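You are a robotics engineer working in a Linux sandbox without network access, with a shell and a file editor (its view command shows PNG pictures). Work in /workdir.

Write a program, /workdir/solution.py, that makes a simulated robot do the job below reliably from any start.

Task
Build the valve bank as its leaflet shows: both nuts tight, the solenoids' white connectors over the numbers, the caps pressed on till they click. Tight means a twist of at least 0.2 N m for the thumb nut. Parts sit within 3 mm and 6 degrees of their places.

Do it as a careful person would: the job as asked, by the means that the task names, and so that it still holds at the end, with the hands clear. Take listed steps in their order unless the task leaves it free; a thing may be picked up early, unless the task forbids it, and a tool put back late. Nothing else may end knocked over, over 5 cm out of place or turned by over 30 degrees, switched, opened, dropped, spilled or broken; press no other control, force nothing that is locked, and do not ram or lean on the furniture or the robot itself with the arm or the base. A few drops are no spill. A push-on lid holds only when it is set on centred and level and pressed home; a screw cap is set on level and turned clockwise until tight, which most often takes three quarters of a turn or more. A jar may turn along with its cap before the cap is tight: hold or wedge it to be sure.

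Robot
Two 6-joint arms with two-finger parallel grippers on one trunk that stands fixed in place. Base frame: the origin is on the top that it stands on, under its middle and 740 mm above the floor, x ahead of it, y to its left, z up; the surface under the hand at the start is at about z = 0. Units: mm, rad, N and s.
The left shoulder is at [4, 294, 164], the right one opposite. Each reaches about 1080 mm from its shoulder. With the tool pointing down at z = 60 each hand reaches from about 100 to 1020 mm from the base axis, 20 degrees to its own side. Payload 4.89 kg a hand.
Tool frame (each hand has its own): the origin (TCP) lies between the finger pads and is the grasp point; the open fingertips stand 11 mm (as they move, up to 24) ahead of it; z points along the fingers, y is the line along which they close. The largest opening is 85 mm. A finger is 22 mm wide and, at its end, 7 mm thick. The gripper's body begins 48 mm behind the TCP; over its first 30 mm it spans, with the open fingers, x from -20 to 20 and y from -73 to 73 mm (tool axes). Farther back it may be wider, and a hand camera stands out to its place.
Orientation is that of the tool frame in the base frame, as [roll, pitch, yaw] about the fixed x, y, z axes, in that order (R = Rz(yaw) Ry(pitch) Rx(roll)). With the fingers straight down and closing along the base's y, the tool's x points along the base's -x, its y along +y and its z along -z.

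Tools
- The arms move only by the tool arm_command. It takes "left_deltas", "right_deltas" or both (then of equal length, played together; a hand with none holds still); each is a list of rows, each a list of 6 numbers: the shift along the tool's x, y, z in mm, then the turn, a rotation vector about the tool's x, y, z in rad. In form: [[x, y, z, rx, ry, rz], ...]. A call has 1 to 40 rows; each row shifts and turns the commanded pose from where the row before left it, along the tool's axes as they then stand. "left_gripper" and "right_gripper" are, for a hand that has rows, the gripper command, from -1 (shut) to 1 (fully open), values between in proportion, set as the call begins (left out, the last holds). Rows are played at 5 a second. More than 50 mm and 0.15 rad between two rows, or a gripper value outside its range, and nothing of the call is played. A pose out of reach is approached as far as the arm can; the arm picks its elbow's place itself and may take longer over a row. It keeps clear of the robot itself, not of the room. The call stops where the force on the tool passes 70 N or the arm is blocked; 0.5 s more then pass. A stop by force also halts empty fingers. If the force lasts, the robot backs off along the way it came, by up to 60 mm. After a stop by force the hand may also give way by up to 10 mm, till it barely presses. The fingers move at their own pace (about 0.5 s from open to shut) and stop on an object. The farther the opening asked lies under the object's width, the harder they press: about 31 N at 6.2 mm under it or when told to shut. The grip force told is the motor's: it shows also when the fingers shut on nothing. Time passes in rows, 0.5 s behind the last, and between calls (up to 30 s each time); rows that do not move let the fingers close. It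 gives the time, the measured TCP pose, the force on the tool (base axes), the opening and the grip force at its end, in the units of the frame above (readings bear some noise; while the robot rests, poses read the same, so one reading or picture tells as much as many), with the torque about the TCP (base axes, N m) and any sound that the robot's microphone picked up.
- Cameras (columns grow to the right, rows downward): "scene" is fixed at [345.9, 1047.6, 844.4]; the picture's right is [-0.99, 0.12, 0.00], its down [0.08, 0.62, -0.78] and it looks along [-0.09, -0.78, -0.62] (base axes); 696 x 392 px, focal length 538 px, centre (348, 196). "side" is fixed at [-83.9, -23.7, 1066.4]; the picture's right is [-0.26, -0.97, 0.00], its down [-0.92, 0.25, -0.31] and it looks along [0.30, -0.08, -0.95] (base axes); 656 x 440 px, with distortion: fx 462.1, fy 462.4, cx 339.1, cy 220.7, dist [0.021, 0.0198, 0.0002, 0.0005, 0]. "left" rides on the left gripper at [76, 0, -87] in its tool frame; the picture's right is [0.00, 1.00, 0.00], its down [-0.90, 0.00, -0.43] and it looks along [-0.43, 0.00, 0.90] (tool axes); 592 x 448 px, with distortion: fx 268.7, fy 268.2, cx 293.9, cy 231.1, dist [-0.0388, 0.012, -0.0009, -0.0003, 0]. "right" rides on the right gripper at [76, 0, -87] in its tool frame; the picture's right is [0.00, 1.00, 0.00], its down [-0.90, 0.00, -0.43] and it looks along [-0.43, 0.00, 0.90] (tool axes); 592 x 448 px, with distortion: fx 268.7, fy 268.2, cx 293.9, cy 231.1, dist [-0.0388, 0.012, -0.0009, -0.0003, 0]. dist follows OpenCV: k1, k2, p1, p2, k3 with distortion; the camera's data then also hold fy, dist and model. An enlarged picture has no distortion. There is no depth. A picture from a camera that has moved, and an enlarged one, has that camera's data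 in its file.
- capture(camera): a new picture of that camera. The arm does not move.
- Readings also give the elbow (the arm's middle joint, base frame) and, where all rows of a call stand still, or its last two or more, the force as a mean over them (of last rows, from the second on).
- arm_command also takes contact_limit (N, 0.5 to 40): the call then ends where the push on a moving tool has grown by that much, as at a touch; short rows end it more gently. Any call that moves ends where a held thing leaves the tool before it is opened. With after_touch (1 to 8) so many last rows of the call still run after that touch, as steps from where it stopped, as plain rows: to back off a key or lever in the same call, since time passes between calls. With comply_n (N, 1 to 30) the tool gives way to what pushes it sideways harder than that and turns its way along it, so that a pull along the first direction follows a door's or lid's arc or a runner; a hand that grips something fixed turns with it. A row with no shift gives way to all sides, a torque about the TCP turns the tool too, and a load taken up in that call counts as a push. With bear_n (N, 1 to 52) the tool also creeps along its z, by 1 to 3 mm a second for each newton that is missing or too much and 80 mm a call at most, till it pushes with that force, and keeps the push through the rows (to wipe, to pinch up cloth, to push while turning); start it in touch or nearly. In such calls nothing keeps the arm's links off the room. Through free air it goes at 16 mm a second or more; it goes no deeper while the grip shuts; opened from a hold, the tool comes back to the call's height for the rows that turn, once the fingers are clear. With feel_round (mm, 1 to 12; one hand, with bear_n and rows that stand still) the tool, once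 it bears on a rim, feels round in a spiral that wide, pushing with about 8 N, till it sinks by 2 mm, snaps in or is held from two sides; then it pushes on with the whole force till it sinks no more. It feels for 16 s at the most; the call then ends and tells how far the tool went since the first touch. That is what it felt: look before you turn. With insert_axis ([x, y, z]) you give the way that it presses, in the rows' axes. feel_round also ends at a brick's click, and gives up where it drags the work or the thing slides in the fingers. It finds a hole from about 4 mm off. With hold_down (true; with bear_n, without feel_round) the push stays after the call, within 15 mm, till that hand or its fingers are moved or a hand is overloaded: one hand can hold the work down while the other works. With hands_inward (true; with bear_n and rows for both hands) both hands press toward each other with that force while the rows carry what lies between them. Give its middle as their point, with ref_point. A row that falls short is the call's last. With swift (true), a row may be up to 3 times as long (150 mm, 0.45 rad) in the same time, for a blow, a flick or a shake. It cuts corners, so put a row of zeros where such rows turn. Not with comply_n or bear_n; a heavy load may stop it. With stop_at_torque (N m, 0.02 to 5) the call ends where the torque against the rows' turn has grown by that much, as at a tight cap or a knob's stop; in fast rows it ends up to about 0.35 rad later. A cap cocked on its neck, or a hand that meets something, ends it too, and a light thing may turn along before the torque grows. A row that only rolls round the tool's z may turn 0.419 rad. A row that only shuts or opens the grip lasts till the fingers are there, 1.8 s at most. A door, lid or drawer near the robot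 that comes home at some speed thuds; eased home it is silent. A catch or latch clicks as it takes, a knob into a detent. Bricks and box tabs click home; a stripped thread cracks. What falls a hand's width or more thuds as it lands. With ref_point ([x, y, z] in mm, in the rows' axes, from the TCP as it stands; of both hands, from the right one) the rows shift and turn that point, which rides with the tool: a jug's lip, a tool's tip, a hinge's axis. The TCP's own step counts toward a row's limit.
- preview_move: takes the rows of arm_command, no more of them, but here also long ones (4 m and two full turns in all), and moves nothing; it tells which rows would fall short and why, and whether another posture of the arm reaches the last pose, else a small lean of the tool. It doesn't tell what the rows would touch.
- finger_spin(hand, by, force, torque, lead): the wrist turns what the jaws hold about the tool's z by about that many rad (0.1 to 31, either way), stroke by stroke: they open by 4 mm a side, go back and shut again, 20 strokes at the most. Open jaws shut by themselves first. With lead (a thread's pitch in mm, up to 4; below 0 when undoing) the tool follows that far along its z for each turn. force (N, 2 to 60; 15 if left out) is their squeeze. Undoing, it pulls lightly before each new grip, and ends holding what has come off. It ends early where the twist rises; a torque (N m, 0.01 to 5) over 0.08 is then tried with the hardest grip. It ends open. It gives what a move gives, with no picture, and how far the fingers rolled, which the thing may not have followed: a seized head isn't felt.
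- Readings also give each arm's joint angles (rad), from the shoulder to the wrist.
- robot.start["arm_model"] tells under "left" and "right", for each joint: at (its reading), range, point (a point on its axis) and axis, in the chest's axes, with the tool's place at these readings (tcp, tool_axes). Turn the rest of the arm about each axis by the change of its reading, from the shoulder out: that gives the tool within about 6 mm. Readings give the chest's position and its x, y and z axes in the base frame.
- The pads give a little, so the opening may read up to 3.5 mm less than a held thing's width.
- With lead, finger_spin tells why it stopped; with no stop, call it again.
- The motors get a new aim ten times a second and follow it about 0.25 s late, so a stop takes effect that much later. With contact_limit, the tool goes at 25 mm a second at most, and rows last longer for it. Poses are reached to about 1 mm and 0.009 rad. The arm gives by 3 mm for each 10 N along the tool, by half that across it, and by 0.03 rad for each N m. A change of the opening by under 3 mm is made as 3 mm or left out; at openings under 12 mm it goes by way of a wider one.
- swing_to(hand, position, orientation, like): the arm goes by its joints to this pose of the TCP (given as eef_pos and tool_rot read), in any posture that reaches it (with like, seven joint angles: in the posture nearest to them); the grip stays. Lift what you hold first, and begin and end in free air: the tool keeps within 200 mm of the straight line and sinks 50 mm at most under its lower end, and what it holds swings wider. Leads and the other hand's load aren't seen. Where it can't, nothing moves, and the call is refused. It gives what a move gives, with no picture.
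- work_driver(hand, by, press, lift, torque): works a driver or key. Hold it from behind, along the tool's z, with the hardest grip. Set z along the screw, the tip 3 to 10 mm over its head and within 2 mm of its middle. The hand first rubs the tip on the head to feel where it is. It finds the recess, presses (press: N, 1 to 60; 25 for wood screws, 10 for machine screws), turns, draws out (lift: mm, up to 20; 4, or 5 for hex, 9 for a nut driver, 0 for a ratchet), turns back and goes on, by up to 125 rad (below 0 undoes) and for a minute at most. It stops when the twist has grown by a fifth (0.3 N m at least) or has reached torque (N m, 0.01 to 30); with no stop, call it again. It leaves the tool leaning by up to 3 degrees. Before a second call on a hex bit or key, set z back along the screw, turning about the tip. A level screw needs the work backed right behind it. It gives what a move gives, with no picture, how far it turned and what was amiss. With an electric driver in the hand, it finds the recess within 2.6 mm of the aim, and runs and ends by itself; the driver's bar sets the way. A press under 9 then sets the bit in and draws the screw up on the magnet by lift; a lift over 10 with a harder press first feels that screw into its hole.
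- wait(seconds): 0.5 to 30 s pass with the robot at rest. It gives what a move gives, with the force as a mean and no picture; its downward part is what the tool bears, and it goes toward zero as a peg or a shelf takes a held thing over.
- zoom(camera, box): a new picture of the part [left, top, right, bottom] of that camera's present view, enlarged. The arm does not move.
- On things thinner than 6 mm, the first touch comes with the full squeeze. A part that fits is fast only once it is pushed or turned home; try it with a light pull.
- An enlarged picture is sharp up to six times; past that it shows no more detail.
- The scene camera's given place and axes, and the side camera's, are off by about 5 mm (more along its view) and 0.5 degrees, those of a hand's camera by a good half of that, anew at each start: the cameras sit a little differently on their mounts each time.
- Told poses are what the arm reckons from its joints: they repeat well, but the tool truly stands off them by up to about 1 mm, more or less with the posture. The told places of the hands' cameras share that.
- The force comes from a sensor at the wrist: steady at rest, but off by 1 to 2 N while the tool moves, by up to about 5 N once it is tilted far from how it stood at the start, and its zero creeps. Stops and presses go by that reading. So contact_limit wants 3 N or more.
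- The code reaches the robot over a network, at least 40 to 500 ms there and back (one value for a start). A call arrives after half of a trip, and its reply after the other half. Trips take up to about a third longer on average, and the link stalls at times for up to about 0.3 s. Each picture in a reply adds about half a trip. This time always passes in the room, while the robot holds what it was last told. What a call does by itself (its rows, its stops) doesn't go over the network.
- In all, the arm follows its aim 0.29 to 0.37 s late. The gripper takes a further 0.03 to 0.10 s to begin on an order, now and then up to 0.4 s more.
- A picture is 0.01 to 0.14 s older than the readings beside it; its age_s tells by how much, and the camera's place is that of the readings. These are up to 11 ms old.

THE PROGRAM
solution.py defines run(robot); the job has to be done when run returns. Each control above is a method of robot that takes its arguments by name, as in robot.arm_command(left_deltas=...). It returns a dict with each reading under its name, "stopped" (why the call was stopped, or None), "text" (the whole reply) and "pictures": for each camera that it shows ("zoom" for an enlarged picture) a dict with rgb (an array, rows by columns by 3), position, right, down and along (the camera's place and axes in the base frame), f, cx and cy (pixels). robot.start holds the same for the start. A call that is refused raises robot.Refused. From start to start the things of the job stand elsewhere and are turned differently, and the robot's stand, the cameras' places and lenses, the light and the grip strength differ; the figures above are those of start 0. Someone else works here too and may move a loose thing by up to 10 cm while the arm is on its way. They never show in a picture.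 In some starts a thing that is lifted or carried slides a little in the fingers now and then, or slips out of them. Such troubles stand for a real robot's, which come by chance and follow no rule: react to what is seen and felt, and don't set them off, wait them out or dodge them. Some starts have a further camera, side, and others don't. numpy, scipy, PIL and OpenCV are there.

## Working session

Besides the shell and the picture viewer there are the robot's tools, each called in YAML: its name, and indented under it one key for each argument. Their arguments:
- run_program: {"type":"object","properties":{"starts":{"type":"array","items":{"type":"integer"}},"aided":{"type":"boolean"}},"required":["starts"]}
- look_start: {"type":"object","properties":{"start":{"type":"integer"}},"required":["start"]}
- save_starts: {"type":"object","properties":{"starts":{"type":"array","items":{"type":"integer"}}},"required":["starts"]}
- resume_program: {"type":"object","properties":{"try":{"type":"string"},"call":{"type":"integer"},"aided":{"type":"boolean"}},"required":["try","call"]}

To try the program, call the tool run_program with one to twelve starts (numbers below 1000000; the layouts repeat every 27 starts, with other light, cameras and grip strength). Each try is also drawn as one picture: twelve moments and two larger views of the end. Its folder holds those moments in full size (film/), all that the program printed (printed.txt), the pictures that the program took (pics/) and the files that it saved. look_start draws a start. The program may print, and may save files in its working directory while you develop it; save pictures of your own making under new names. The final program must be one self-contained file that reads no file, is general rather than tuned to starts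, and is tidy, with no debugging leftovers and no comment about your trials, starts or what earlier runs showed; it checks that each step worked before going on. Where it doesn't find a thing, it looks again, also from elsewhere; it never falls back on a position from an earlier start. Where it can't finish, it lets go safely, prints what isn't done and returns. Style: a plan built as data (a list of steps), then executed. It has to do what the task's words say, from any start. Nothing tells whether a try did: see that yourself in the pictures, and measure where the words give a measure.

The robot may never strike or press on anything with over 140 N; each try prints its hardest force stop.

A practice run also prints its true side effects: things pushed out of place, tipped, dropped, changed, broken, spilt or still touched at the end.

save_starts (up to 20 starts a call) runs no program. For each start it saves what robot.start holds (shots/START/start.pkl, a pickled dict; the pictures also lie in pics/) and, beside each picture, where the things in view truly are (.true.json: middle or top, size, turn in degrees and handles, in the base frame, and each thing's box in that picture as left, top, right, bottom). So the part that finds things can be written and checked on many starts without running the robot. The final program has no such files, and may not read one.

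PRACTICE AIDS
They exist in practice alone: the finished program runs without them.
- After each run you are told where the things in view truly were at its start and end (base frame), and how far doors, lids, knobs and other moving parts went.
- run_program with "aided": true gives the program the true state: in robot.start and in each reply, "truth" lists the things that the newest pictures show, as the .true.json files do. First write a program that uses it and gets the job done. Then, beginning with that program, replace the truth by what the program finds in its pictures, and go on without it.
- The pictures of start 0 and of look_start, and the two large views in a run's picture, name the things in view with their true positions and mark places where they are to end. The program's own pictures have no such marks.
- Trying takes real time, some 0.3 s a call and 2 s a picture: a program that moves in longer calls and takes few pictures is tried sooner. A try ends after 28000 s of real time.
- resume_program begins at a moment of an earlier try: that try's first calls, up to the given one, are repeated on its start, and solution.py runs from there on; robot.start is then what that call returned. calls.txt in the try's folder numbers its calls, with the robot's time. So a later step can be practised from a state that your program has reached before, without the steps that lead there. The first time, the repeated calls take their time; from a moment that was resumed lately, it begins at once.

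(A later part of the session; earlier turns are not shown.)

```bash
cd /workdir; cat src/a_base.py src/b_shapes.py src/c_view.py
```

```text
"""Builds the valve bank of the leaflet with a two-armed robot.

The program surveys the bench with the hand cameras, reads the solenoids' order off
the leaflet, writes the job down as a list of steps and carries them out. Poses are
4x4 matrices in the base frame; units are mm, rad and N.
"""
import copy
import itertools
from collections import namedtuple
from contextlib import contextmanager
from dataclasses import dataclass
from functools import cached_property, partial
from operator import attrgetter

import cv2
import numpy as np
from scipy.spatial.transform import Rotation

PI = np.pi
UP = np.array([0.0, 0.0, 1.0])


class Trouble(Exception):
    """A move or a check went wrong; the step may be tried again."""


class NoRoute(Trouble):
    """A pose cannot be got to; nothing has moved."""


# ---------------------------------------------------------------- poses

def shift(x=0.0, y=0.0, z=0.0):
    pose = np.eye(4)
    pose[:3, 3] = x, y, z
    return pose


def turn(x=0.0, y=0.0, z=0.0):
    pose = np.eye(4)
    pose[:3, :3] = cv2.Rodrigues(np.array([x, y, z], float))[0]
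    return pose


def twist(step):
    """The pose of a shift followed by a rotation vector."""
    return shift(*step[:3]) @ turn(*step[3:])


def untwist(pose):
    return np.r_[pose[:3, 3], Rotation.from_matrix(pose[:3, :3]).as_rotvec()]


def inverse(pose):
    back = np.eye(4)
    back[:3, :3] = pose[:3, :3].T
    back[:3, 3] = -pose[:3, :3].T @ pose[:3, 3]
    return back


def apply(pose, points):
    return np.asarray(points, float) @ pose[:3, :3].T + pose[:3, 3]


def heading(pose):
    return np.arctan2(pose[1, 0], pose[0, 0])


def wrap(angle):
    return (angle + PI) % (2 * PI) - PI


def norm(vectors):
    return np.linalg.norm(vectors, axis=-1)


def apart(first, second):
    """How far two poses lie apart, in mm; a turn counts as it moves a point 50 mm out."""
    return norm(untwist(inverse(first) @ second) * [1, 1, 1, 50, 50, 50])


def hand_pose(position, yaw=0.0, lean=0.0):
    """Fingers down, the camera looking toward `yaw`; `lean` raises them that way."""
    return shift(*position) @ turn(z=yaw) @ turn(y=PI - lean)


# ---------------------------------------------------------------- shapes

Box = namedtuple('Box', 'low high colour')
Rod = namedtuple('Rod', 'radius bottom top colour x y', defaults=(0.0, 0.0))
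Circle = namedtuple('Circle', 'radius z x y', defaults=(0.0, 0.0))


def box(length, width, bottom, top, colour, x=0.0, y=0.0):
    return Box(np.array([x - length / 2, y - width / 2, bottom]),
               np.array([x + length / 2, y + width / 2, top]), colour)


def ring(radius, z, x, y, count):
    """Points on a level circle, and its tangents there."""
    angle = np.arange(count) * 2 * PI / count
    c, s = np.cos(angle), np.sin(angle)
    return np.c_[x + radius * c, y + radius * s, np.full(count, z)], np.c_[-s, c, 0 * c]


def line(start, end, spacing):
    """Points on a straight edge, its corners left out, and its direction there."""
    start, end = np.asarray(start, float), np.asarray(end, float)
    length = norm(end - start)
    count = max(2, int(length / spacing))
    share = (np.arange(count)[:, None] + 1) / (count + 1)
    return start + share * (end - start), np.tile((end - start) / length, (count, 1))


def hull_points(solid):
    if isinstance(solid, Box):
        return np.array(list(itertools.product(*zip(solid.low, solid.high))))
    return np.vstack([ring(solid.radius, z, solid.x, solid.y, 16)[0]
                      for z in (solid.bottom, solid.top)])


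def blocks(solid, points, eye):
    """Which of the points the solid hides from the eye."""
    skin = 0.25
    way = eye - points
    way = np.where(np.abs(way) < 1e-9, 1e-9, way)
    if isinstance(solid, Box):
        a, b = (solid.low + skin - points) / way, (solid.high - skin - points) / way
        enter, leave = np.minimum(a, b).max(1), np.maximum(a, b).min(1)
    else:
        a = (solid.bottom + skin - points[:, 2]) / way[:, 2]
        b = (solid.top - skin - points[:, 2]) / way[:, 2]
        out, flat = points[:, :2] - [solid.x, solid.y], way[:, :2]
        square = (flat ** 2).sum(1)
        middle = -(out * flat).sum(1) / square
        spread = middle ** 2 - ((out ** 2).sum(1) - (solid.radius - skin) ** 2) / square
        half = np.where(spread > 0, np.sqrt(np.abs(spread)), -1.0)
        enter = np.maximum(np.minimum(a, b), middle - half)
        leave = np.minimum(np.maximum(a, b), middle + half)
    return (enter < leave) & (leave > 0) & (enter < 1)


def solid_gap(solid, points):
    """How far the points lie outside the solid; below zero inside it."""
    if isinstance(solid, Box):
        over = np.maximum(solid.low - points, points - solid.high)
    else:
        z = points[..., 2]
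        over = np.stack([norm(points[..., :2] - [solid.x, solid.y]) - solid.radius,
                         np.maximum(solid.bottom - z, z - solid.top)], -1)
    return norm(np.maximum(over, 0)) + np.minimum(over.max(-1), 0)


class Shape:
    """Boxes and upright rods in a frame of their own. Circles are further edges, as of holes."""

    def __init__(self, solids, circles=(), spacing=2.0):
        self.solids, self.circles, self.spacing = list(solids), list(circles), spacing
        self.hulls = [hull_points(solid) for solid in self.solids]
        self.corners = np.vstack(self.hulls)
        self.middle = (self.corners.min(0) + self.corners.max(0)) / 2
        self.radius = norm(self.corners - self.middle).max()

    @cached_property
    def creases(self):
        pieces = [self._circle(circle.radius, circle.z, circle) for circle in self.circles]
        for solid, corners in zip(self.solids, self.hulls):
            if isinstance(solid, Rod):
                pieces += [self._circle(solid.radius, z, solid) for z in (solid.bottom, solid.top)]
            else:
                pieces += [line(a, b, self.spacing) for a, b in itertools.combinations(corners, 2)
                           if (a != b).sum() == 1]
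        return pieces

    @cached_property
    def skin(self):
        """Points all over its outside."""
        edges = [points[::6] for points, _ in self.creases[len(self.circles):]]
        return np.vstack([self.corners[::1 + len(self.corners) // 40], *edges])

    def _circle(self, radius, z, where):
        return ring(radius, z, where.x, where.y, int(max(24, 2 * PI * radius / self.spacing)))

    def gap(self, points):
        return np.min([solid_gap(solid, points) for solid in self.solids], axis=0)

    def hides(self, points, eye):
        return np.any([blocks(solid, points, eye) for solid in self.solids], axis=0)

    def far_to_near(self, eye):
        """The solids' numbers, in an order in which later ones hide earlier ones."""
        low = np.array([hull.min(0) for hull in self.hulls])
        high = np.array([hull.max(0) for hull in self.hulls])
        before = (((low[:, None] >= high) & (eye > high)) | ((high[:, None] <= low) & (eye < low))).any(2)
        return np.argsort(before.sum(1) - before.sum(0))

    def edges(self, eye):
        """The creases and outlines that are seen from the eye: points and tangents."""
        pieces = list(self.creases)
        for rod in self.solids:
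            if isinstance(rod, Rod):
                out = eye[:2] - [rod.x, rod.y]
                if norm(out) > rod.radius * 1.5:
                    for sign in (-1, 1):
                        angle = np.arctan2(out[1], out[0]) + sign * np.arccos(rod.radius / norm(out))
                        x, y = rod.x + rod.radius * np.cos(angle), rod.y + rod.radius * np.sin(angle)
                        pieces.append(line([x, y, rod.bottom], [x, y, rod.top], self.spacing))
        points, tangents = (np.vstack(part) for part in zip(*pieces))
        seen = ~self.hides(points, eye)
        return points[seen], tangents[seen]


# ---------------------------------------------------------------- pictures

class View:
    """A picture with its camera. `mount` is the camera's true pose in its `told` one."""

    def __init__(self, picture, told, mount):
        self.rgb = np.ascontiguousarray(picture['rgb'][..., :3])
        self.told, self.pose = told, told @ mount
        self.focal = np.array([picture['f'], picture.get('fy', picture['f'])], float)
        self.centre = np.array([picture['cx'], picture['cy']], float) - 0.5
        self.lens = np.array(picture.get('dist', np.zeros(5)), float)
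        self.size = np.array(self.rgb.shape[1::-1])
        self.smooth = cv2.GaussianBlur(self.rgb.astype(np.float32), (0, 0), 0.8)
        self.screens = []

    @cached_property
    def grain(self):
        """The slope that noise alone gives the picture, as `nearest_edges` measures it."""
        root = np.sqrt(self.smooth + 8)
        return np.median(norm(root[:, 2:] - root[:, :-2]))

    @property
    def eye(self):
        return self.pose[:3, 3]

    def pixels(self, points):
        """Where points of the camera's frame show; far outside if they are not ahead."""
        ahead = points[..., 2] > 5
        depth = np.where(ahead, points[..., 2], 1.0)
        x, y = points[..., 0] / depth, points[..., 1] / depth
        k1, k2, p1, p2, k3 = self.lens
        r2 = x * x + y * y
        gain = 1 + r2 * (k1 + r2 * (k2 + r2 * k3))
        bent = np.stack([x * gain + 2 * p1 * x * y + p2 * (r2 + 2 * x * x),
                         y * gain + p1 * (r2 + 2 * y * y) + 2 * p2 * x * y], -1)
        return np.where((ahead & (r2 < 4))[..., None], bent * self.focal + self.centre, -1e4)

    def project(self, points):
        return self.pixels(apply(inverse(self.pose), points))

    def inside(self, pixels, border=2):
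        return ((pixels >= border) & (pixels < self.size - 1 - border)).all(-1)

    def screened(self, points):
        """Which points lie behind the things that are known to stand in the way."""
        hidden = np.zeros(len(points), bool)
        for shape, pose in self.screens:
            back = inverse(pose)
            hidden |= shape.hides(apply(back, points), apply(back, self.eye))
        return hidden

    def on_level(self, pixel, z):
        """Where the ray through a pixel meets the level plane at height z."""
        flat = (np.asarray(pixel, float) - self.centre) / self.focal
        flat = cv2.undistortPoints(flat.reshape(1, 1, 2), np.eye(3), self.lens).ravel()
        ray = self.pose[:3, :3] @ np.r_[flat, 1.0]
        return self.eye + ray * (z - self.eye[2]) / min(ray[2], -1e-6)

    def scale(self, point):
        """Pixels to the mm at a point."""
        return self.focal[0] / max(apply(inverse(self.pose), point)[2], 5.0)

    def sample(self, pixels, image=None):
        pixels = pixels.astype(np.float32)
        return cv2.remap(self.smooth if image is None else image, pixels[..., 0], pixels[..., 1],
                         cv2.INTER_LINEAR, borderMode=cv2.BORDER_REPLICATE)


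def outline(view, shape, placed):
    """The visible edges of a shape at `placed` (camera frame): points, pixels, normals."""
    points, tangents = shape.edges(inverse(placed)[:3, 3])
    pixels = view.pixels(apply(placed, points))
    along = view.pixels(apply(placed, points + 0.1 * tangents)) - pixels
    keep = view.inside(pixels) & ~view.screened(apply(view.pose @ placed, points))
    normals = along[:, ::-1] * [1, -1] / (norm(along)[:, None] + 1e-9)
    return points[keep], pixels[keep], normals[keep]


def nearest_edges(view, pixels, normals, reach):
    """How far along its normal each pixel has an edge of the picture, and how strong."""
    count = int(np.ceil(reach)) + 2
    steps = np.arange(-count, count + 1.0)
    across = pixels[:, None] + steps[None, :, None] * normals[:, None]
    along = normals[:, None, ::-1] * [1.5, -1.5]
    profile = np.sqrt(sum(view.sample(across + k * along) for k in (-1, 0, 1)) / 3 + 8)
    slope = norm(profile[:, 2:] - profile[:, :-2])
    before, here, after = slope[:, :-2], slope[:, 1:-1], slope[:, 2:]
    steps = steps[2:-2]
    merit = np.where((here >= before) & (here > after), np.sqrt(here), 0)
    merit = merit * np.exp(-(steps / reach) ** 2)
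    best = np.arange(len(pixels)), merit.argmax(1)
    bend = np.minimum(before[best] - 2 * here[best] + after[best], -1e-6)
    fine = np.clip(0.5 * (before[best] - after[best]) / bend, -0.5, 0.5)
    return steps[best[1]] + fine, np.where(merit[best] > 0, here[best], 0)


Fit = namedtuple('Fit', 'values support count')
EDGE_CONTRAST = 0.3
FINE_REACHES = (3, 2, 1.5, 1, 0.7, 0.7)


def fit_edges(views, shape, place, spreads, reaches):
    """Fits a shape's edges to pictures.

    `place(values, view)` gives the shape's pose in a view's camera frame. The values begin
    at zero and are expected within `spreads`. Edges are sought within each of `reaches`
    (mm) in turn. The support is the share of the visible edges that the pictures show.
    """
    spreads = np.asarray(spreads, float)
    values, support, count = np.zeros(len(spreads)), 0.0, 0
    for reach in reaches:
        slopes, gaps, strengths, tolerances = [], [], [], []
        for view in views:
            placed = place(values, view)
            points, pixels, normals = outline(view, shape, placed)
            if len(points) < 8:
                continue
            scale = view.focal[0] / apply(placed, points)[:, 2].mean()
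            span = max(reach * scale, 2.0)
            gap, strength = nearest_edges(view, pixels, normals, span)
            nudged = [view.pixels(apply(place(values + nudge, view), points))
                      for nudge in np.diag(spreads * 1e-3)]
            slopes.append(np.stack([((n - pixels) * normals).sum(1) * 1e3 for n in nudged], 1))
            gaps.append(gap)
            strengths.append(strength)
            tolerances.append(np.full(len(gap), span / 4))
        if not gaps:
            return Fit(values, 0.0, 0)
        slope, gap, strength, tolerance = map(np.concatenate, (slopes, gaps, strengths, tolerances))
        trust = np.clip(strength / EDGE_CONTRAST - 0.7, 0, 2) / tolerance ** 2 / 8
        step = np.zeros(len(spreads))
        for _ in range(6):
            weight = trust / (1 + ((gap - slope @ step) / tolerance) ** 2)
            step = np.linalg.solve(slope.T * weight @ slope + np.eye(len(step)),
                                   slope.T @ (weight * gap) - values / spreads)
        values = values + step * spreads
        close = np.abs(gap - slope @ step) < 2 * tolerance
        support, count = np.mean(close & (strength > EDGE_CONTRAST)), len(gap)
    return Fit(values, support, count)



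def refine(views, shape, pose, spreads, reaches):
    """Fits a shape that is near a pose. `spreads` are for base x, y, z and turns about them."""
    middle = shift(*apply(pose, shape.middle))

    def moved(values):
        return middle @ twist(values) @ inverse(middle) @ pose

    fit = fit_edges(views, shape, lambda values, view: inverse(view.pose) @ moved(values),
                    np.maximum(spreads, 1e-4), reaches)
    return moved(fit.values), fit
```

```bash
cd /workdir; cat src/d_kin.py src/e_room.py src/f_arm.py
```

```text
# ---------------------------------------------------------------- the robot's build

SIDES = {'left': 1, 'right': -1}
SHOULDER_HEIGHT, SHOULDER_OFFSET, ELBOW_OFFSET, WRIST_OFFSET = 164.0, 138.0, 131.0, 127.0
UPPER_ARM, FOREARM, WRIST_LINK, HAND_LENGTH = 425.0, 392.0, 100.0, 242.0
JOINT_LOW = np.array([-2.9, -1.6, 0.15, -1.1, 0.3, -3.0])
JOINT_HIGH = np.array([2.9, 1.9, 2.82, 4.7, 2.84, 3.0])
FULL_OPENING = 85.0


def arm_foot(side):
    return np.array([60.0, 420.0 * side, 0.0])


def tip_ahead(opening):
    """How far the fingertips stand ahead of the TCP: they swing on links."""
    link = 57.15
    return 24.3 - link + np.sqrt(link ** 2 - (opening / 2 - 6) ** 2)


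def forward(side, joints):
    """For rows of joint angles: the tool's poses, and the links as (start, end, radius)."""
    q = np.atleast_2d(joints).T[..., None]
    out = np.hstack([np.cos(q[0]), -side * np.sin(q[0]), 0 * q[0]])
    inner = side * np.cross(out, UP)
    foot = arm_foot(side) + 0 * out
    shoulder = foot + SHOULDER_HEIGHT * UP + SHOULDER_OFFSET * inner
    upper = np.sin(q[1]) * out + np.cos(q[1]) * UP
    elbow = shoulder + UPPER_ARM * upper - ELBOW_OFFSET * inner
    wrist = elbow + FOREARM * (np.sin(q[1] + q[2]) * out + np.cos(q[1] + q[2]) * UP)
    pitch = q[1] + q[2] - q[3]
    link = np.cos(pitch) * out - np.sin(pitch) * UP
    knee = wrist + WRIST_OFFSET * inner
    centre = knee + WRIST_LINK * link
    z = np.cos(q[4]) * inner - np.sin(q[4]) * (np.sin(pitch) * out + np.cos(pitch) * UP)
    x = side * np.sin(q[5]) * np.cross(z, link) - np.cos(q[5]) * link
    poses = np.tile(np.eye(4), (len(out), 1, 1))
    poses[:, :3] = np.stack([x, np.cross(z, x), z, centre + HAND_LENGTH * z], -1)
    links = [(foot, foot + 183 * UP, 60), (shoulder - 100 * inner, shoulder + 20 * inner, 60),
             (shoulder, shoulder + 400 * upper, 50), (elbow + 20 * inner, elbow + 140 * inner, 55),
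             (elbow, wrist, 38), (wrist - 20 * inner, knee, 40),
             (knee - 10 * link, centre + 10 * link, 40), (centre - 20 * z, centre + 105 * z, 40)]
    return poses, links


def solve_joints(side, pose):
    """The joint angles for a tool pose, elbow up; None where there are none."""
    z = pose[:3, 2]
    centre = pose[:3, 3] - HAND_LENGTH * z - arm_foot(side)
    offset = SHOULDER_OFFSET - ELBOW_OFFSET + WRIST_OFFSET
    distance = norm(centre[:2])
    if distance < offset + 20:
        return None
    bearing = np.arctan2(centre[1], centre[0]) + side * np.arcsin(offset / distance)
    out = np.array([np.cos(bearing), np.sin(bearing), 0.0])
    inner = side * np.array([out[1], -out[0], 0.0])
    pitch = np.arctan2(-z @ out, -z[2])
    reach = centre @ out - WRIST_LINK * np.cos(pitch)
    rise = centre[2] - SHOULDER_HEIGHT + WRIST_LINK * np.sin(pitch)
    cosine = (reach ** 2 + rise ** 2 - UPPER_ARM ** 2 - FOREARM ** 2) / (2 * UPPER_ARM * FOREARM)
    if abs(cosine) > 1:
        return None
    elbow = np.arccos(cosine)
    lift = np.arctan2(reach, rise) - np.arctan2(FOREARM * np.sin(elbow), UPPER_ARM + FOREARM * cosine)
    link = np.cos(pitch) * out - np.sin(pitch) * UP
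    roll = np.arctan2(side * pose[:3, 0] @ np.cross(z, link), -pose[:3, 0] @ link)
    joints = np.array([wrap(-side * bearing), lift, elbow, lift + elbow - pitch,
                       np.arccos(np.clip(inner @ z, -1, 1)), roll])
    return joints if ((JOINT_LOW < joints) & (joints < JOINT_HIGH)).all() else None


def finger_balls(opening):
    """Balls (x, y, z, radius) that cover the fingers and their links, in the tool's frame."""
    tip, half = tip_ahead(opening), opening / 2
    knuckle = np.array([0, half + 19, tip - 51, 13])
    crank = np.array([0, 51 + opening / 10, -62 - opening / 4, 13])
    one = [[x, half + 4, tip - 4, 4.5] for x in (-7, 0, 7)]
    one += [[x, half + 6, tip - back, 6.5] for x in (-5, 5) for back in (12, 22, 32)]
    one += [[x, half + 6, tip - 45, 10] for x in (-5, 5)]
    one += [knuckle + share * (crank - knuckle) for share in (0, 1 / 3, 2 / 3, 1)]
    return np.vstack([one, np.array(one) * [1, -1, 1, 1]])


HAND_BALLS = np.array(
    [[0, y, z, 21] for y in (-17, 17) for z in (-68, -88)]
    + [[*point, 14] for point in ring(25, -112, 0, 0, 8)[0]]
    + [[-44, y, z, 14] for y in (-6, 6) for z in (-93, -109)]
    + [[81, 0, -98, 20], [55, 0, -114, 9]], float)



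# ---------------------------------------------------------------- clearance and routes

MAST_POLE = (np.array([[0.0, 0.0, 106.0]]), np.array([[-165.0, 0.0, 850.0]]), 20)
MAST_FOOT = Shape([Rod(55, 0, 40, 'grey'), Rod(45, 40, 90, 'grey'), box(185, 50, 90, 106, 'grey', x=-17.5)])
PLINTHS = [(arm_foot(side) + [30 * UP], arm_foot(side) + [40 * UP], 76) for side in SIDES.values()]
PARKED = np.array([1.5, 0.0, 0.38, 0.38, PI / 2, 0.0])
# The distances (mm) that the robot's controller keeps between its own links.
OWN_MARGINS, OTHER_POST_MARGIN, OTHER_ARM_MARGIN, PLINTH_MARGIN = (42, 30, 43), 21, 40, 34
POLE_MARGINS = {'upper arm': 40, 'forearm': 30, 'wrist': 13, 'hand': 10, 'fingers': 10, 'load': 0}
ELBOW_BULGE = 24.0
JOINT_MARGINS = np.array([0.02, 0.02, 0.18, 0.02, 0.02, 0.02])


def capsule_gap(points, capsule):
    start, end, radius = capsule
    start, span = start[:, None], (end - start)[:, None]
    share = np.clip(((points - start) * span).sum(-1) / (span * span).sum(-1), 0, 1)
    return norm(points - start - share[..., None] * span) - radius


def capsule_balls(capsules):
    centres, radii = [], []
    for start, end, radius in capsules:
        share = np.linspace(0, 1, int(norm(end[0] - start[0]) / 30) + 2)
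        centres.append(start[:, None] + share[None, :, None] * (end - start)[:, None])
        radii.append(np.full(len(share), radius))
    return np.hstack(centres), np.concatenate(radii)


def riding_balls(poses, balls):
    return balls[:, :3] @ poses[:, :3, :3].transpose(0, 2, 1) + poses[:, None, :3, 3], balls[:, 3]


def arm_capsules(side, joints):
    """An arm at rest as capsules, the last one round its whole hand."""
    poses, links = forward(side, joints)
    tool, along = poses[:, :3, 3], poses[:, :3, 2]
    return links + [(tool - 100 * along, tool - 60 * along, 100)]


def rod_between(start, end, radius):
    """A capsule as a shape with its pose."""
    length = norm(end - start)
    cuts = np.linspace(-0.6 * radius, length + 0.6 * radius, int(length / 80) + 2)
    pose = shift(*start)
    pose[:3, :3] = Rotation.align_vectors([end - start], [UP])[0].as_matrix()
    return Shape([Rod(radius, a, b, 'grey') for a, b in zip(cuts, cuts[1:])]), pose


def arm_screens(side, joints):
    """What of an arm may stand between a camera and the bench."""
    return [rod_between(start[0], end[0], radius + 10) for start, end, radius in forward(side, joints)[1]]


def shape_gap(centres, shape, pose):
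    """The distance of points from a shape; infinite for those that are far from it."""
    gap = np.full(centres.shape[:-1], np.inf)
    near = norm(centres - apply(pose, shape.middle)) < shape.radius + 120
    if near.any():
        gap[near] = shape.gap(apply(inverse(pose), centres[near]))
    return gap


@dataclass
class Room:
    """What one arm has to keep clear of, with its fingers at `opening` and holding `load`."""
    side: int
    other: np.ndarray
    things: list
    bounds: np.ndarray
    opening: float
    load: np.ndarray = None
    floor: float = 0.0
    finger_margin: float = 1.5
    body_margin: float = 7.0
    slack: float = 0.0

    def gaps(self, joints):
        """The room (mm) left beyond each margin: a row for each pair that might meet."""
        joints = np.asarray(joints)
        poses, links = forward(self.side, joints)
        groups = {'upper arm': capsule_balls(links[1:3]), 'forearm': capsule_balls(links[3:5]),
                  'wrist': capsule_balls(links[5:]), 'hand': riding_balls(poses, HAND_BALLS),
                  'fingers': riding_balls(poses, finger_balls(self.opening))}
        if self.load is not None:
            groups['load'] = riding_balls(poses, np.c_[self.load, np.zeros(len(self.load))])
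        post, *others = arm_capsules(-self.side, self.other)
        gaps = list(50 * np.minimum(joints - JOINT_LOW - JOINT_MARGINS, JOINT_HIGH - joints - 0.02).T)
        for name, (centres, radii) in groups.items():
            guards = [(post, OTHER_POST_MARGIN), (MAST_POLE, POLE_MARGINS[name])]
            guards += [(capsule, OTHER_ARM_MARGIN) for capsule in others]
            if 'arm' not in name:
                guards += [*zip(links, OWN_MARGINS), *((plinth, PLINTH_MARGIN) for plinth in PLINTHS)]
            fine = name in ('fingers', 'load')
            margin = self.finger_margin if fine else self.body_margin + ELBOW_BULGE * (name == 'forearm')
            each = [capsule_gap(centres, capsule) - (self.body_margin if name == 'load' else kept)
                    for capsule, kept in guards]
            each += [shape_gap(centres, *thing) - margin
                     for thing in self.things + [(MAST_FOOT, np.eye(4))]]
            for axis in (0, 1):
                each += [centres[..., axis] - self.bounds[0, axis] - margin,
                         self.bounds[1, axis] - centres[..., axis] - margin]
            each.append(centres[..., 2] - (self.floor if fine else margin))
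            gaps.append((np.array(each) - radii).min(-1))
        return np.vstack(gaps)

    def crowding(self, poses):
        """For each tool pose how near it comes to things; infinite if too near or out of reach."""
        solved = [solve_joints(self.side, pose) for pose in poses]
        reached = np.array([joints is not None for joints in solved], bool)
        costs = np.full(len(solved), np.inf)
        if reached.any():
            gaps = self.gaps([joints for joints in solved if joints is not None])
            costs[reached] = np.where(gaps < -self.slack, np.inf, np.exp(-np.abs(gaps) / 8)).sum(0)
        return costs

    def routes(self, start, goal):
        """Yields clear routes, each a list of joint angles, the plainest first.

        A gap that is too small at an end of the route may stay as small on the way.
        """
        least = np.minimum(self.gaps([start, goal]).min(1, keepdims=True) - 2, 0)

        def is_clear(a, b):
            path = np.linspace(a, b, int(np.abs(b - a).max() / 0.03) + 2)
            return all((self.gaps(part) >= least).all() for part in (path[::6], path))

        def raised(joints, height):
            return solve_joints(self.side, shift(z=height) @ forward(self.side, joints)[0][0])

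        def detours():
            yield []
            for height in (30, 80, 160, 280):
                yield [raised((start + goal) / 2, height)]
                yield [raised(start, height), raised(goal, height)]
            chance = np.random.default_rng(0)
            for attempt in range(400):
                vias = np.linspace(start, goal, 3 + attempt % 2)[1:-1]
                stray = chance.normal(size=vias.shape) * [0.4, 0.4, 0.5, 0, 0, 0.6]
                stray[:, 3] = stray[:, 1] + stray[:, 2]
                yield list(np.clip(vias + stray * min(0.4 + attempt / 60, 1.5), JOINT_LOW, JOINT_HIGH))

        for vias in detours():
            route = [start, *vias, goal]
            if all(via is not None for via in vias) and all(map(is_clear, route, route[1:])):
                yield route


# ---------------------------------------------------------------- one arm

ROW_SHIFT, ROW_TURN, ROWS_A_SECOND, ROWS_A_CALL = 49.0, 0.148, 5, 40
GIVE = 0.3  # mm that the arm yields along the tool for each N
CAMERA_IN_TOOL = shift(76, 0, -87) @ turn(y=-0.4445) @ turn(z=PI / 2)


def rows_through(poses):
    return np.array([untwist(inverse(a) @ b) for a, b in zip(poses, poses[1:])])


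def hand_shape(opening):
    """Boxes round the gripper, in the tool's frame: what it hides from its camera."""
    tip, half = tip_ahead(opening), opening / 2
    solids = [box(46, 150, -110, -54, 'grey')]
    for side in (-1, 1):
        solids += [box(24, 11, tip - 40, tip + 1, 'grey', y=side * (half + 4.5)),
                   box(24, 18, tip - 46, tip - 16, 'grey', y=side * (half + 9)),
                   box(40, 60, -50, tip - 36, 'grey', y=side * (half + 28))]
    return Shape(solids, spacing=100)


class Arm:
    """One arm with its gripper and camera. `aim` follows the commanded pose."""

    def __init__(self, robot, name):
        self.robot, self.name, self.side = robot, name, SIDES[name]
        self.readings = robot.start
        self.aim = self.pose
        self.mount = np.eye(4)
        self.heard = []
        self.camera = self.look()

    def reading(self, key):
        return self.readings[f'{self.name}_{key}']

    @property
    def pose(self):
        pose = shift(*self.reading('eef_pos'))
        pose[:3, :3] = Rotation.from_euler('xyz', self.reading('tool_rot')).as_matrix()
        return pose

    @property
    def joints(self):
        return np.delete(self.reading('joint angles'), 2)

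    @property
    def opening(self):
        return self.reading('width')

    @property
    def push(self):
        """The force with which something below bears against the tool."""
        return self.reading('wrist_force')[2]

    def play(self, rows, opening=None, **options):
        """Plays rows; returns why they were stopped, or None."""
        options[f'{self.name}_deltas'] = np.asarray(rows, float).tolist()
        if opening is not None:
            options[f'{self.name}_gripper'] = float(np.clip(2 * opening / FULL_OPENING - 1, -1, 1))
        self.readings = self.robot.arm_command(**options)
        self.heard.append(str(self.readings.get('heard')))
        for row in rows:
            self.aim = self.aim @ twist(row)
        off = untwist(inverse(self.aim) @ self.pose)
        if self.readings['stopped'] or norm(off[:3]) > 2.5 or norm(off[3:]) > 0.025:
            self.aim = self.pose
        return self.readings['stopped']

    def follow(self, rows, goal, opening=None):
        """Plays rows through free air, and checks that the tool arrives."""
        for first in range(0, len(rows), ROWS_A_CALL):
            stopped = self.play(rows[first:first + ROWS_A_CALL], opening)
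            if stopped:
                raise Trouble(f'the {self.name} arm was stopped: {stopped}')
        off = untwist(inverse(goal) @ self.pose)
        if norm(off[:3]) > 7 or norm(off[3:]) > 0.05:
            raise Trouble(f'the {self.name} arm fell {norm(off[:3]):.0f} mm short')

    def rows_to(self, goal, speed):
        step = untwist(inverse(self.aim) @ goal)
        longest = min(speed / ROWS_A_SECOND, ROW_SHIFT)
        count = int(max(norm(step[:3]) / longest, norm(step[3:]) / ROW_TURN)) + 1
        return rows_through([self.aim @ twist(step * k / count) for k in range(count + 1)])

    def glide(self, goal, speed=200, opening=None):
        """Goes straight to a pose through free air."""
        self.follow(self.rows_to(goal, speed), goal, opening)

    def probe(self, goal, force, speed=25, opening=None):
        """Goes straight toward a pose, gently; returns whether it met something."""
        rows = self.rows_to(goal, speed)
        for first in range(0, len(rows), ROWS_A_CALL):
            stopped = self.play(rows[first:first + ROWS_A_CALL], opening, contact_limit=force)
            if stopped and 'as much as was asked' not in stopped:
                raise Trouble(f'the {self.name} arm was stopped: {stopped}')
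            if stopped:
                return True
        return False

    def settle(self, goal, within=0.35, turn_within=0.012, tries=4):
        """Takes out what is left between the measured pose and the goal, across and in turn."""
        for _ in range(tries):
            off = untwist(inverse(self.pose) @ goal)
            if norm(off[:2]) < within and abs(off[5]) < turn_within:
                return
            self.glide(self.aim @ twist(0.6 * off))

    def bear(self, force, **options):
        """Pushes along the fingers with a force and eases off; returns the pose that it got to."""
        stopped = self.play(np.zeros((5, 6)), bear_n=force, **options)
        pose, give = self.pose, GIVE * max(self.push, 0)
        if stopped and 'feel_round' not in options:
            raise Trouble(f'the {self.name} arm was stopped: {stopped}')
        if give > 1.5:
            self.play([[0, 0, 1 - give, 0, 0, 0]])
        self.aim = self.pose
        return pose @ shift(z=give / 10)

    def withdraw(self, distance, speed=100):
        """Draws back along the fingers, out of touch."""
        stopped = self.play(self.rows_to(self.aim @ shift(z=-distance), speed))
        self.aim = self.pose
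        if stopped:
            raise Trouble(f'the {self.name} arm was stopped: {stopped}')

    def grip(self, opening):
        self.play([np.zeros(6)], opening)

    def accepts(self, poses):
        """Whether the robot's own check lets the tool pass through these poses."""
        chosen = np.unique(np.linspace(0, len(poses) - 1, ROWS_A_CALL).round().astype(int))
        rows = rows_through([self.aim] + [poses[index] for index in chosen])
        try:
            reply = self.robot.preview_move(**{f'{self.name}_deltas': rows.tolist()})
        except self.robot.Refused:
            return True
        return 'fall short' not in reply['text']

    def poses_between(self, start, goal):
        """Tool poses a row apart, on the way on which all joints turn evenly."""
        for count in itertools.count(1):
            poses = forward(self.side, np.linspace(start, goal, count + 1))[0]
            rows = rows_through(poses)
            if norm(rows[:, :3]).max() < ROW_SHIFT - 5 and norm(rows[:, 3:]).max() < ROW_TURN - 0.015:
                return list(poses[1:])

    def travel(self, goal, room, opening=None):
        """Goes to a pose by a route that is clear in the room."""
        joints = solve_joints(self.side, goal)
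        if joints is None:
            raise NoRoute(f'a pose is out of the {self.name} arm\'s reach')
        for route in itertools.islice(room.routes(self.joints, joints), 4):
            legs = [self.poses_between(a, b) for a, b in zip(route, route[1:])]
            if self.accepts(sum(legs, [])):
                for poses in legs:
                    rows = np.vstack([self.rows_to(poses[0], np.inf), *rows_through(poses)])
                    self.follow(rows, poses[-1], opening)
                return
        raise NoRoute(f'the {self.name} arm finds no clear route')

    def own_screens(self, pose, opening):
        joints = solve_joints(self.side, pose)
        return [(hand_shape(opening), pose)] + ([] if joints is None else arm_screens(self.side, joints)[:5])

    def view_from(self, pose):
        """The camera as it would stand with the open hand at a pose."""
        view = copy.copy(self.camera)
        view.pose = pose @ CAMERA_IN_TOOL @ self.mount
        view.screens = self.own_screens(pose, FULL_OPENING)
        return view

    def look(self, points=None):
        """A picture of the hand's camera; enlarged round the points, if any are given."""
        if points is None:
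            picture = self.robot.capture(camera=self.name)['pictures'][self.name]
        else:
            pixels, size = self.view_from(self.pose).project(points), self.camera.size
            low, high = pixels.min(0), pixels.max(0)
            half = size / 2 * np.clip(((high - low) / size).max(), 1 / 6, 1)
            middle = np.clip((low + high) / 2, half, size - half)
            part = np.r_[middle - half, middle + half].round().astype(int).tolist()
            picture = self.robot.zoom(camera=self.name, box=part)['pictures']['zoom']
        view = View(picture, self.pose @ CAMERA_IN_TOOL, self.mount)
        view.screens = self.own_screens(self.pose, self.opening)
        return view
```

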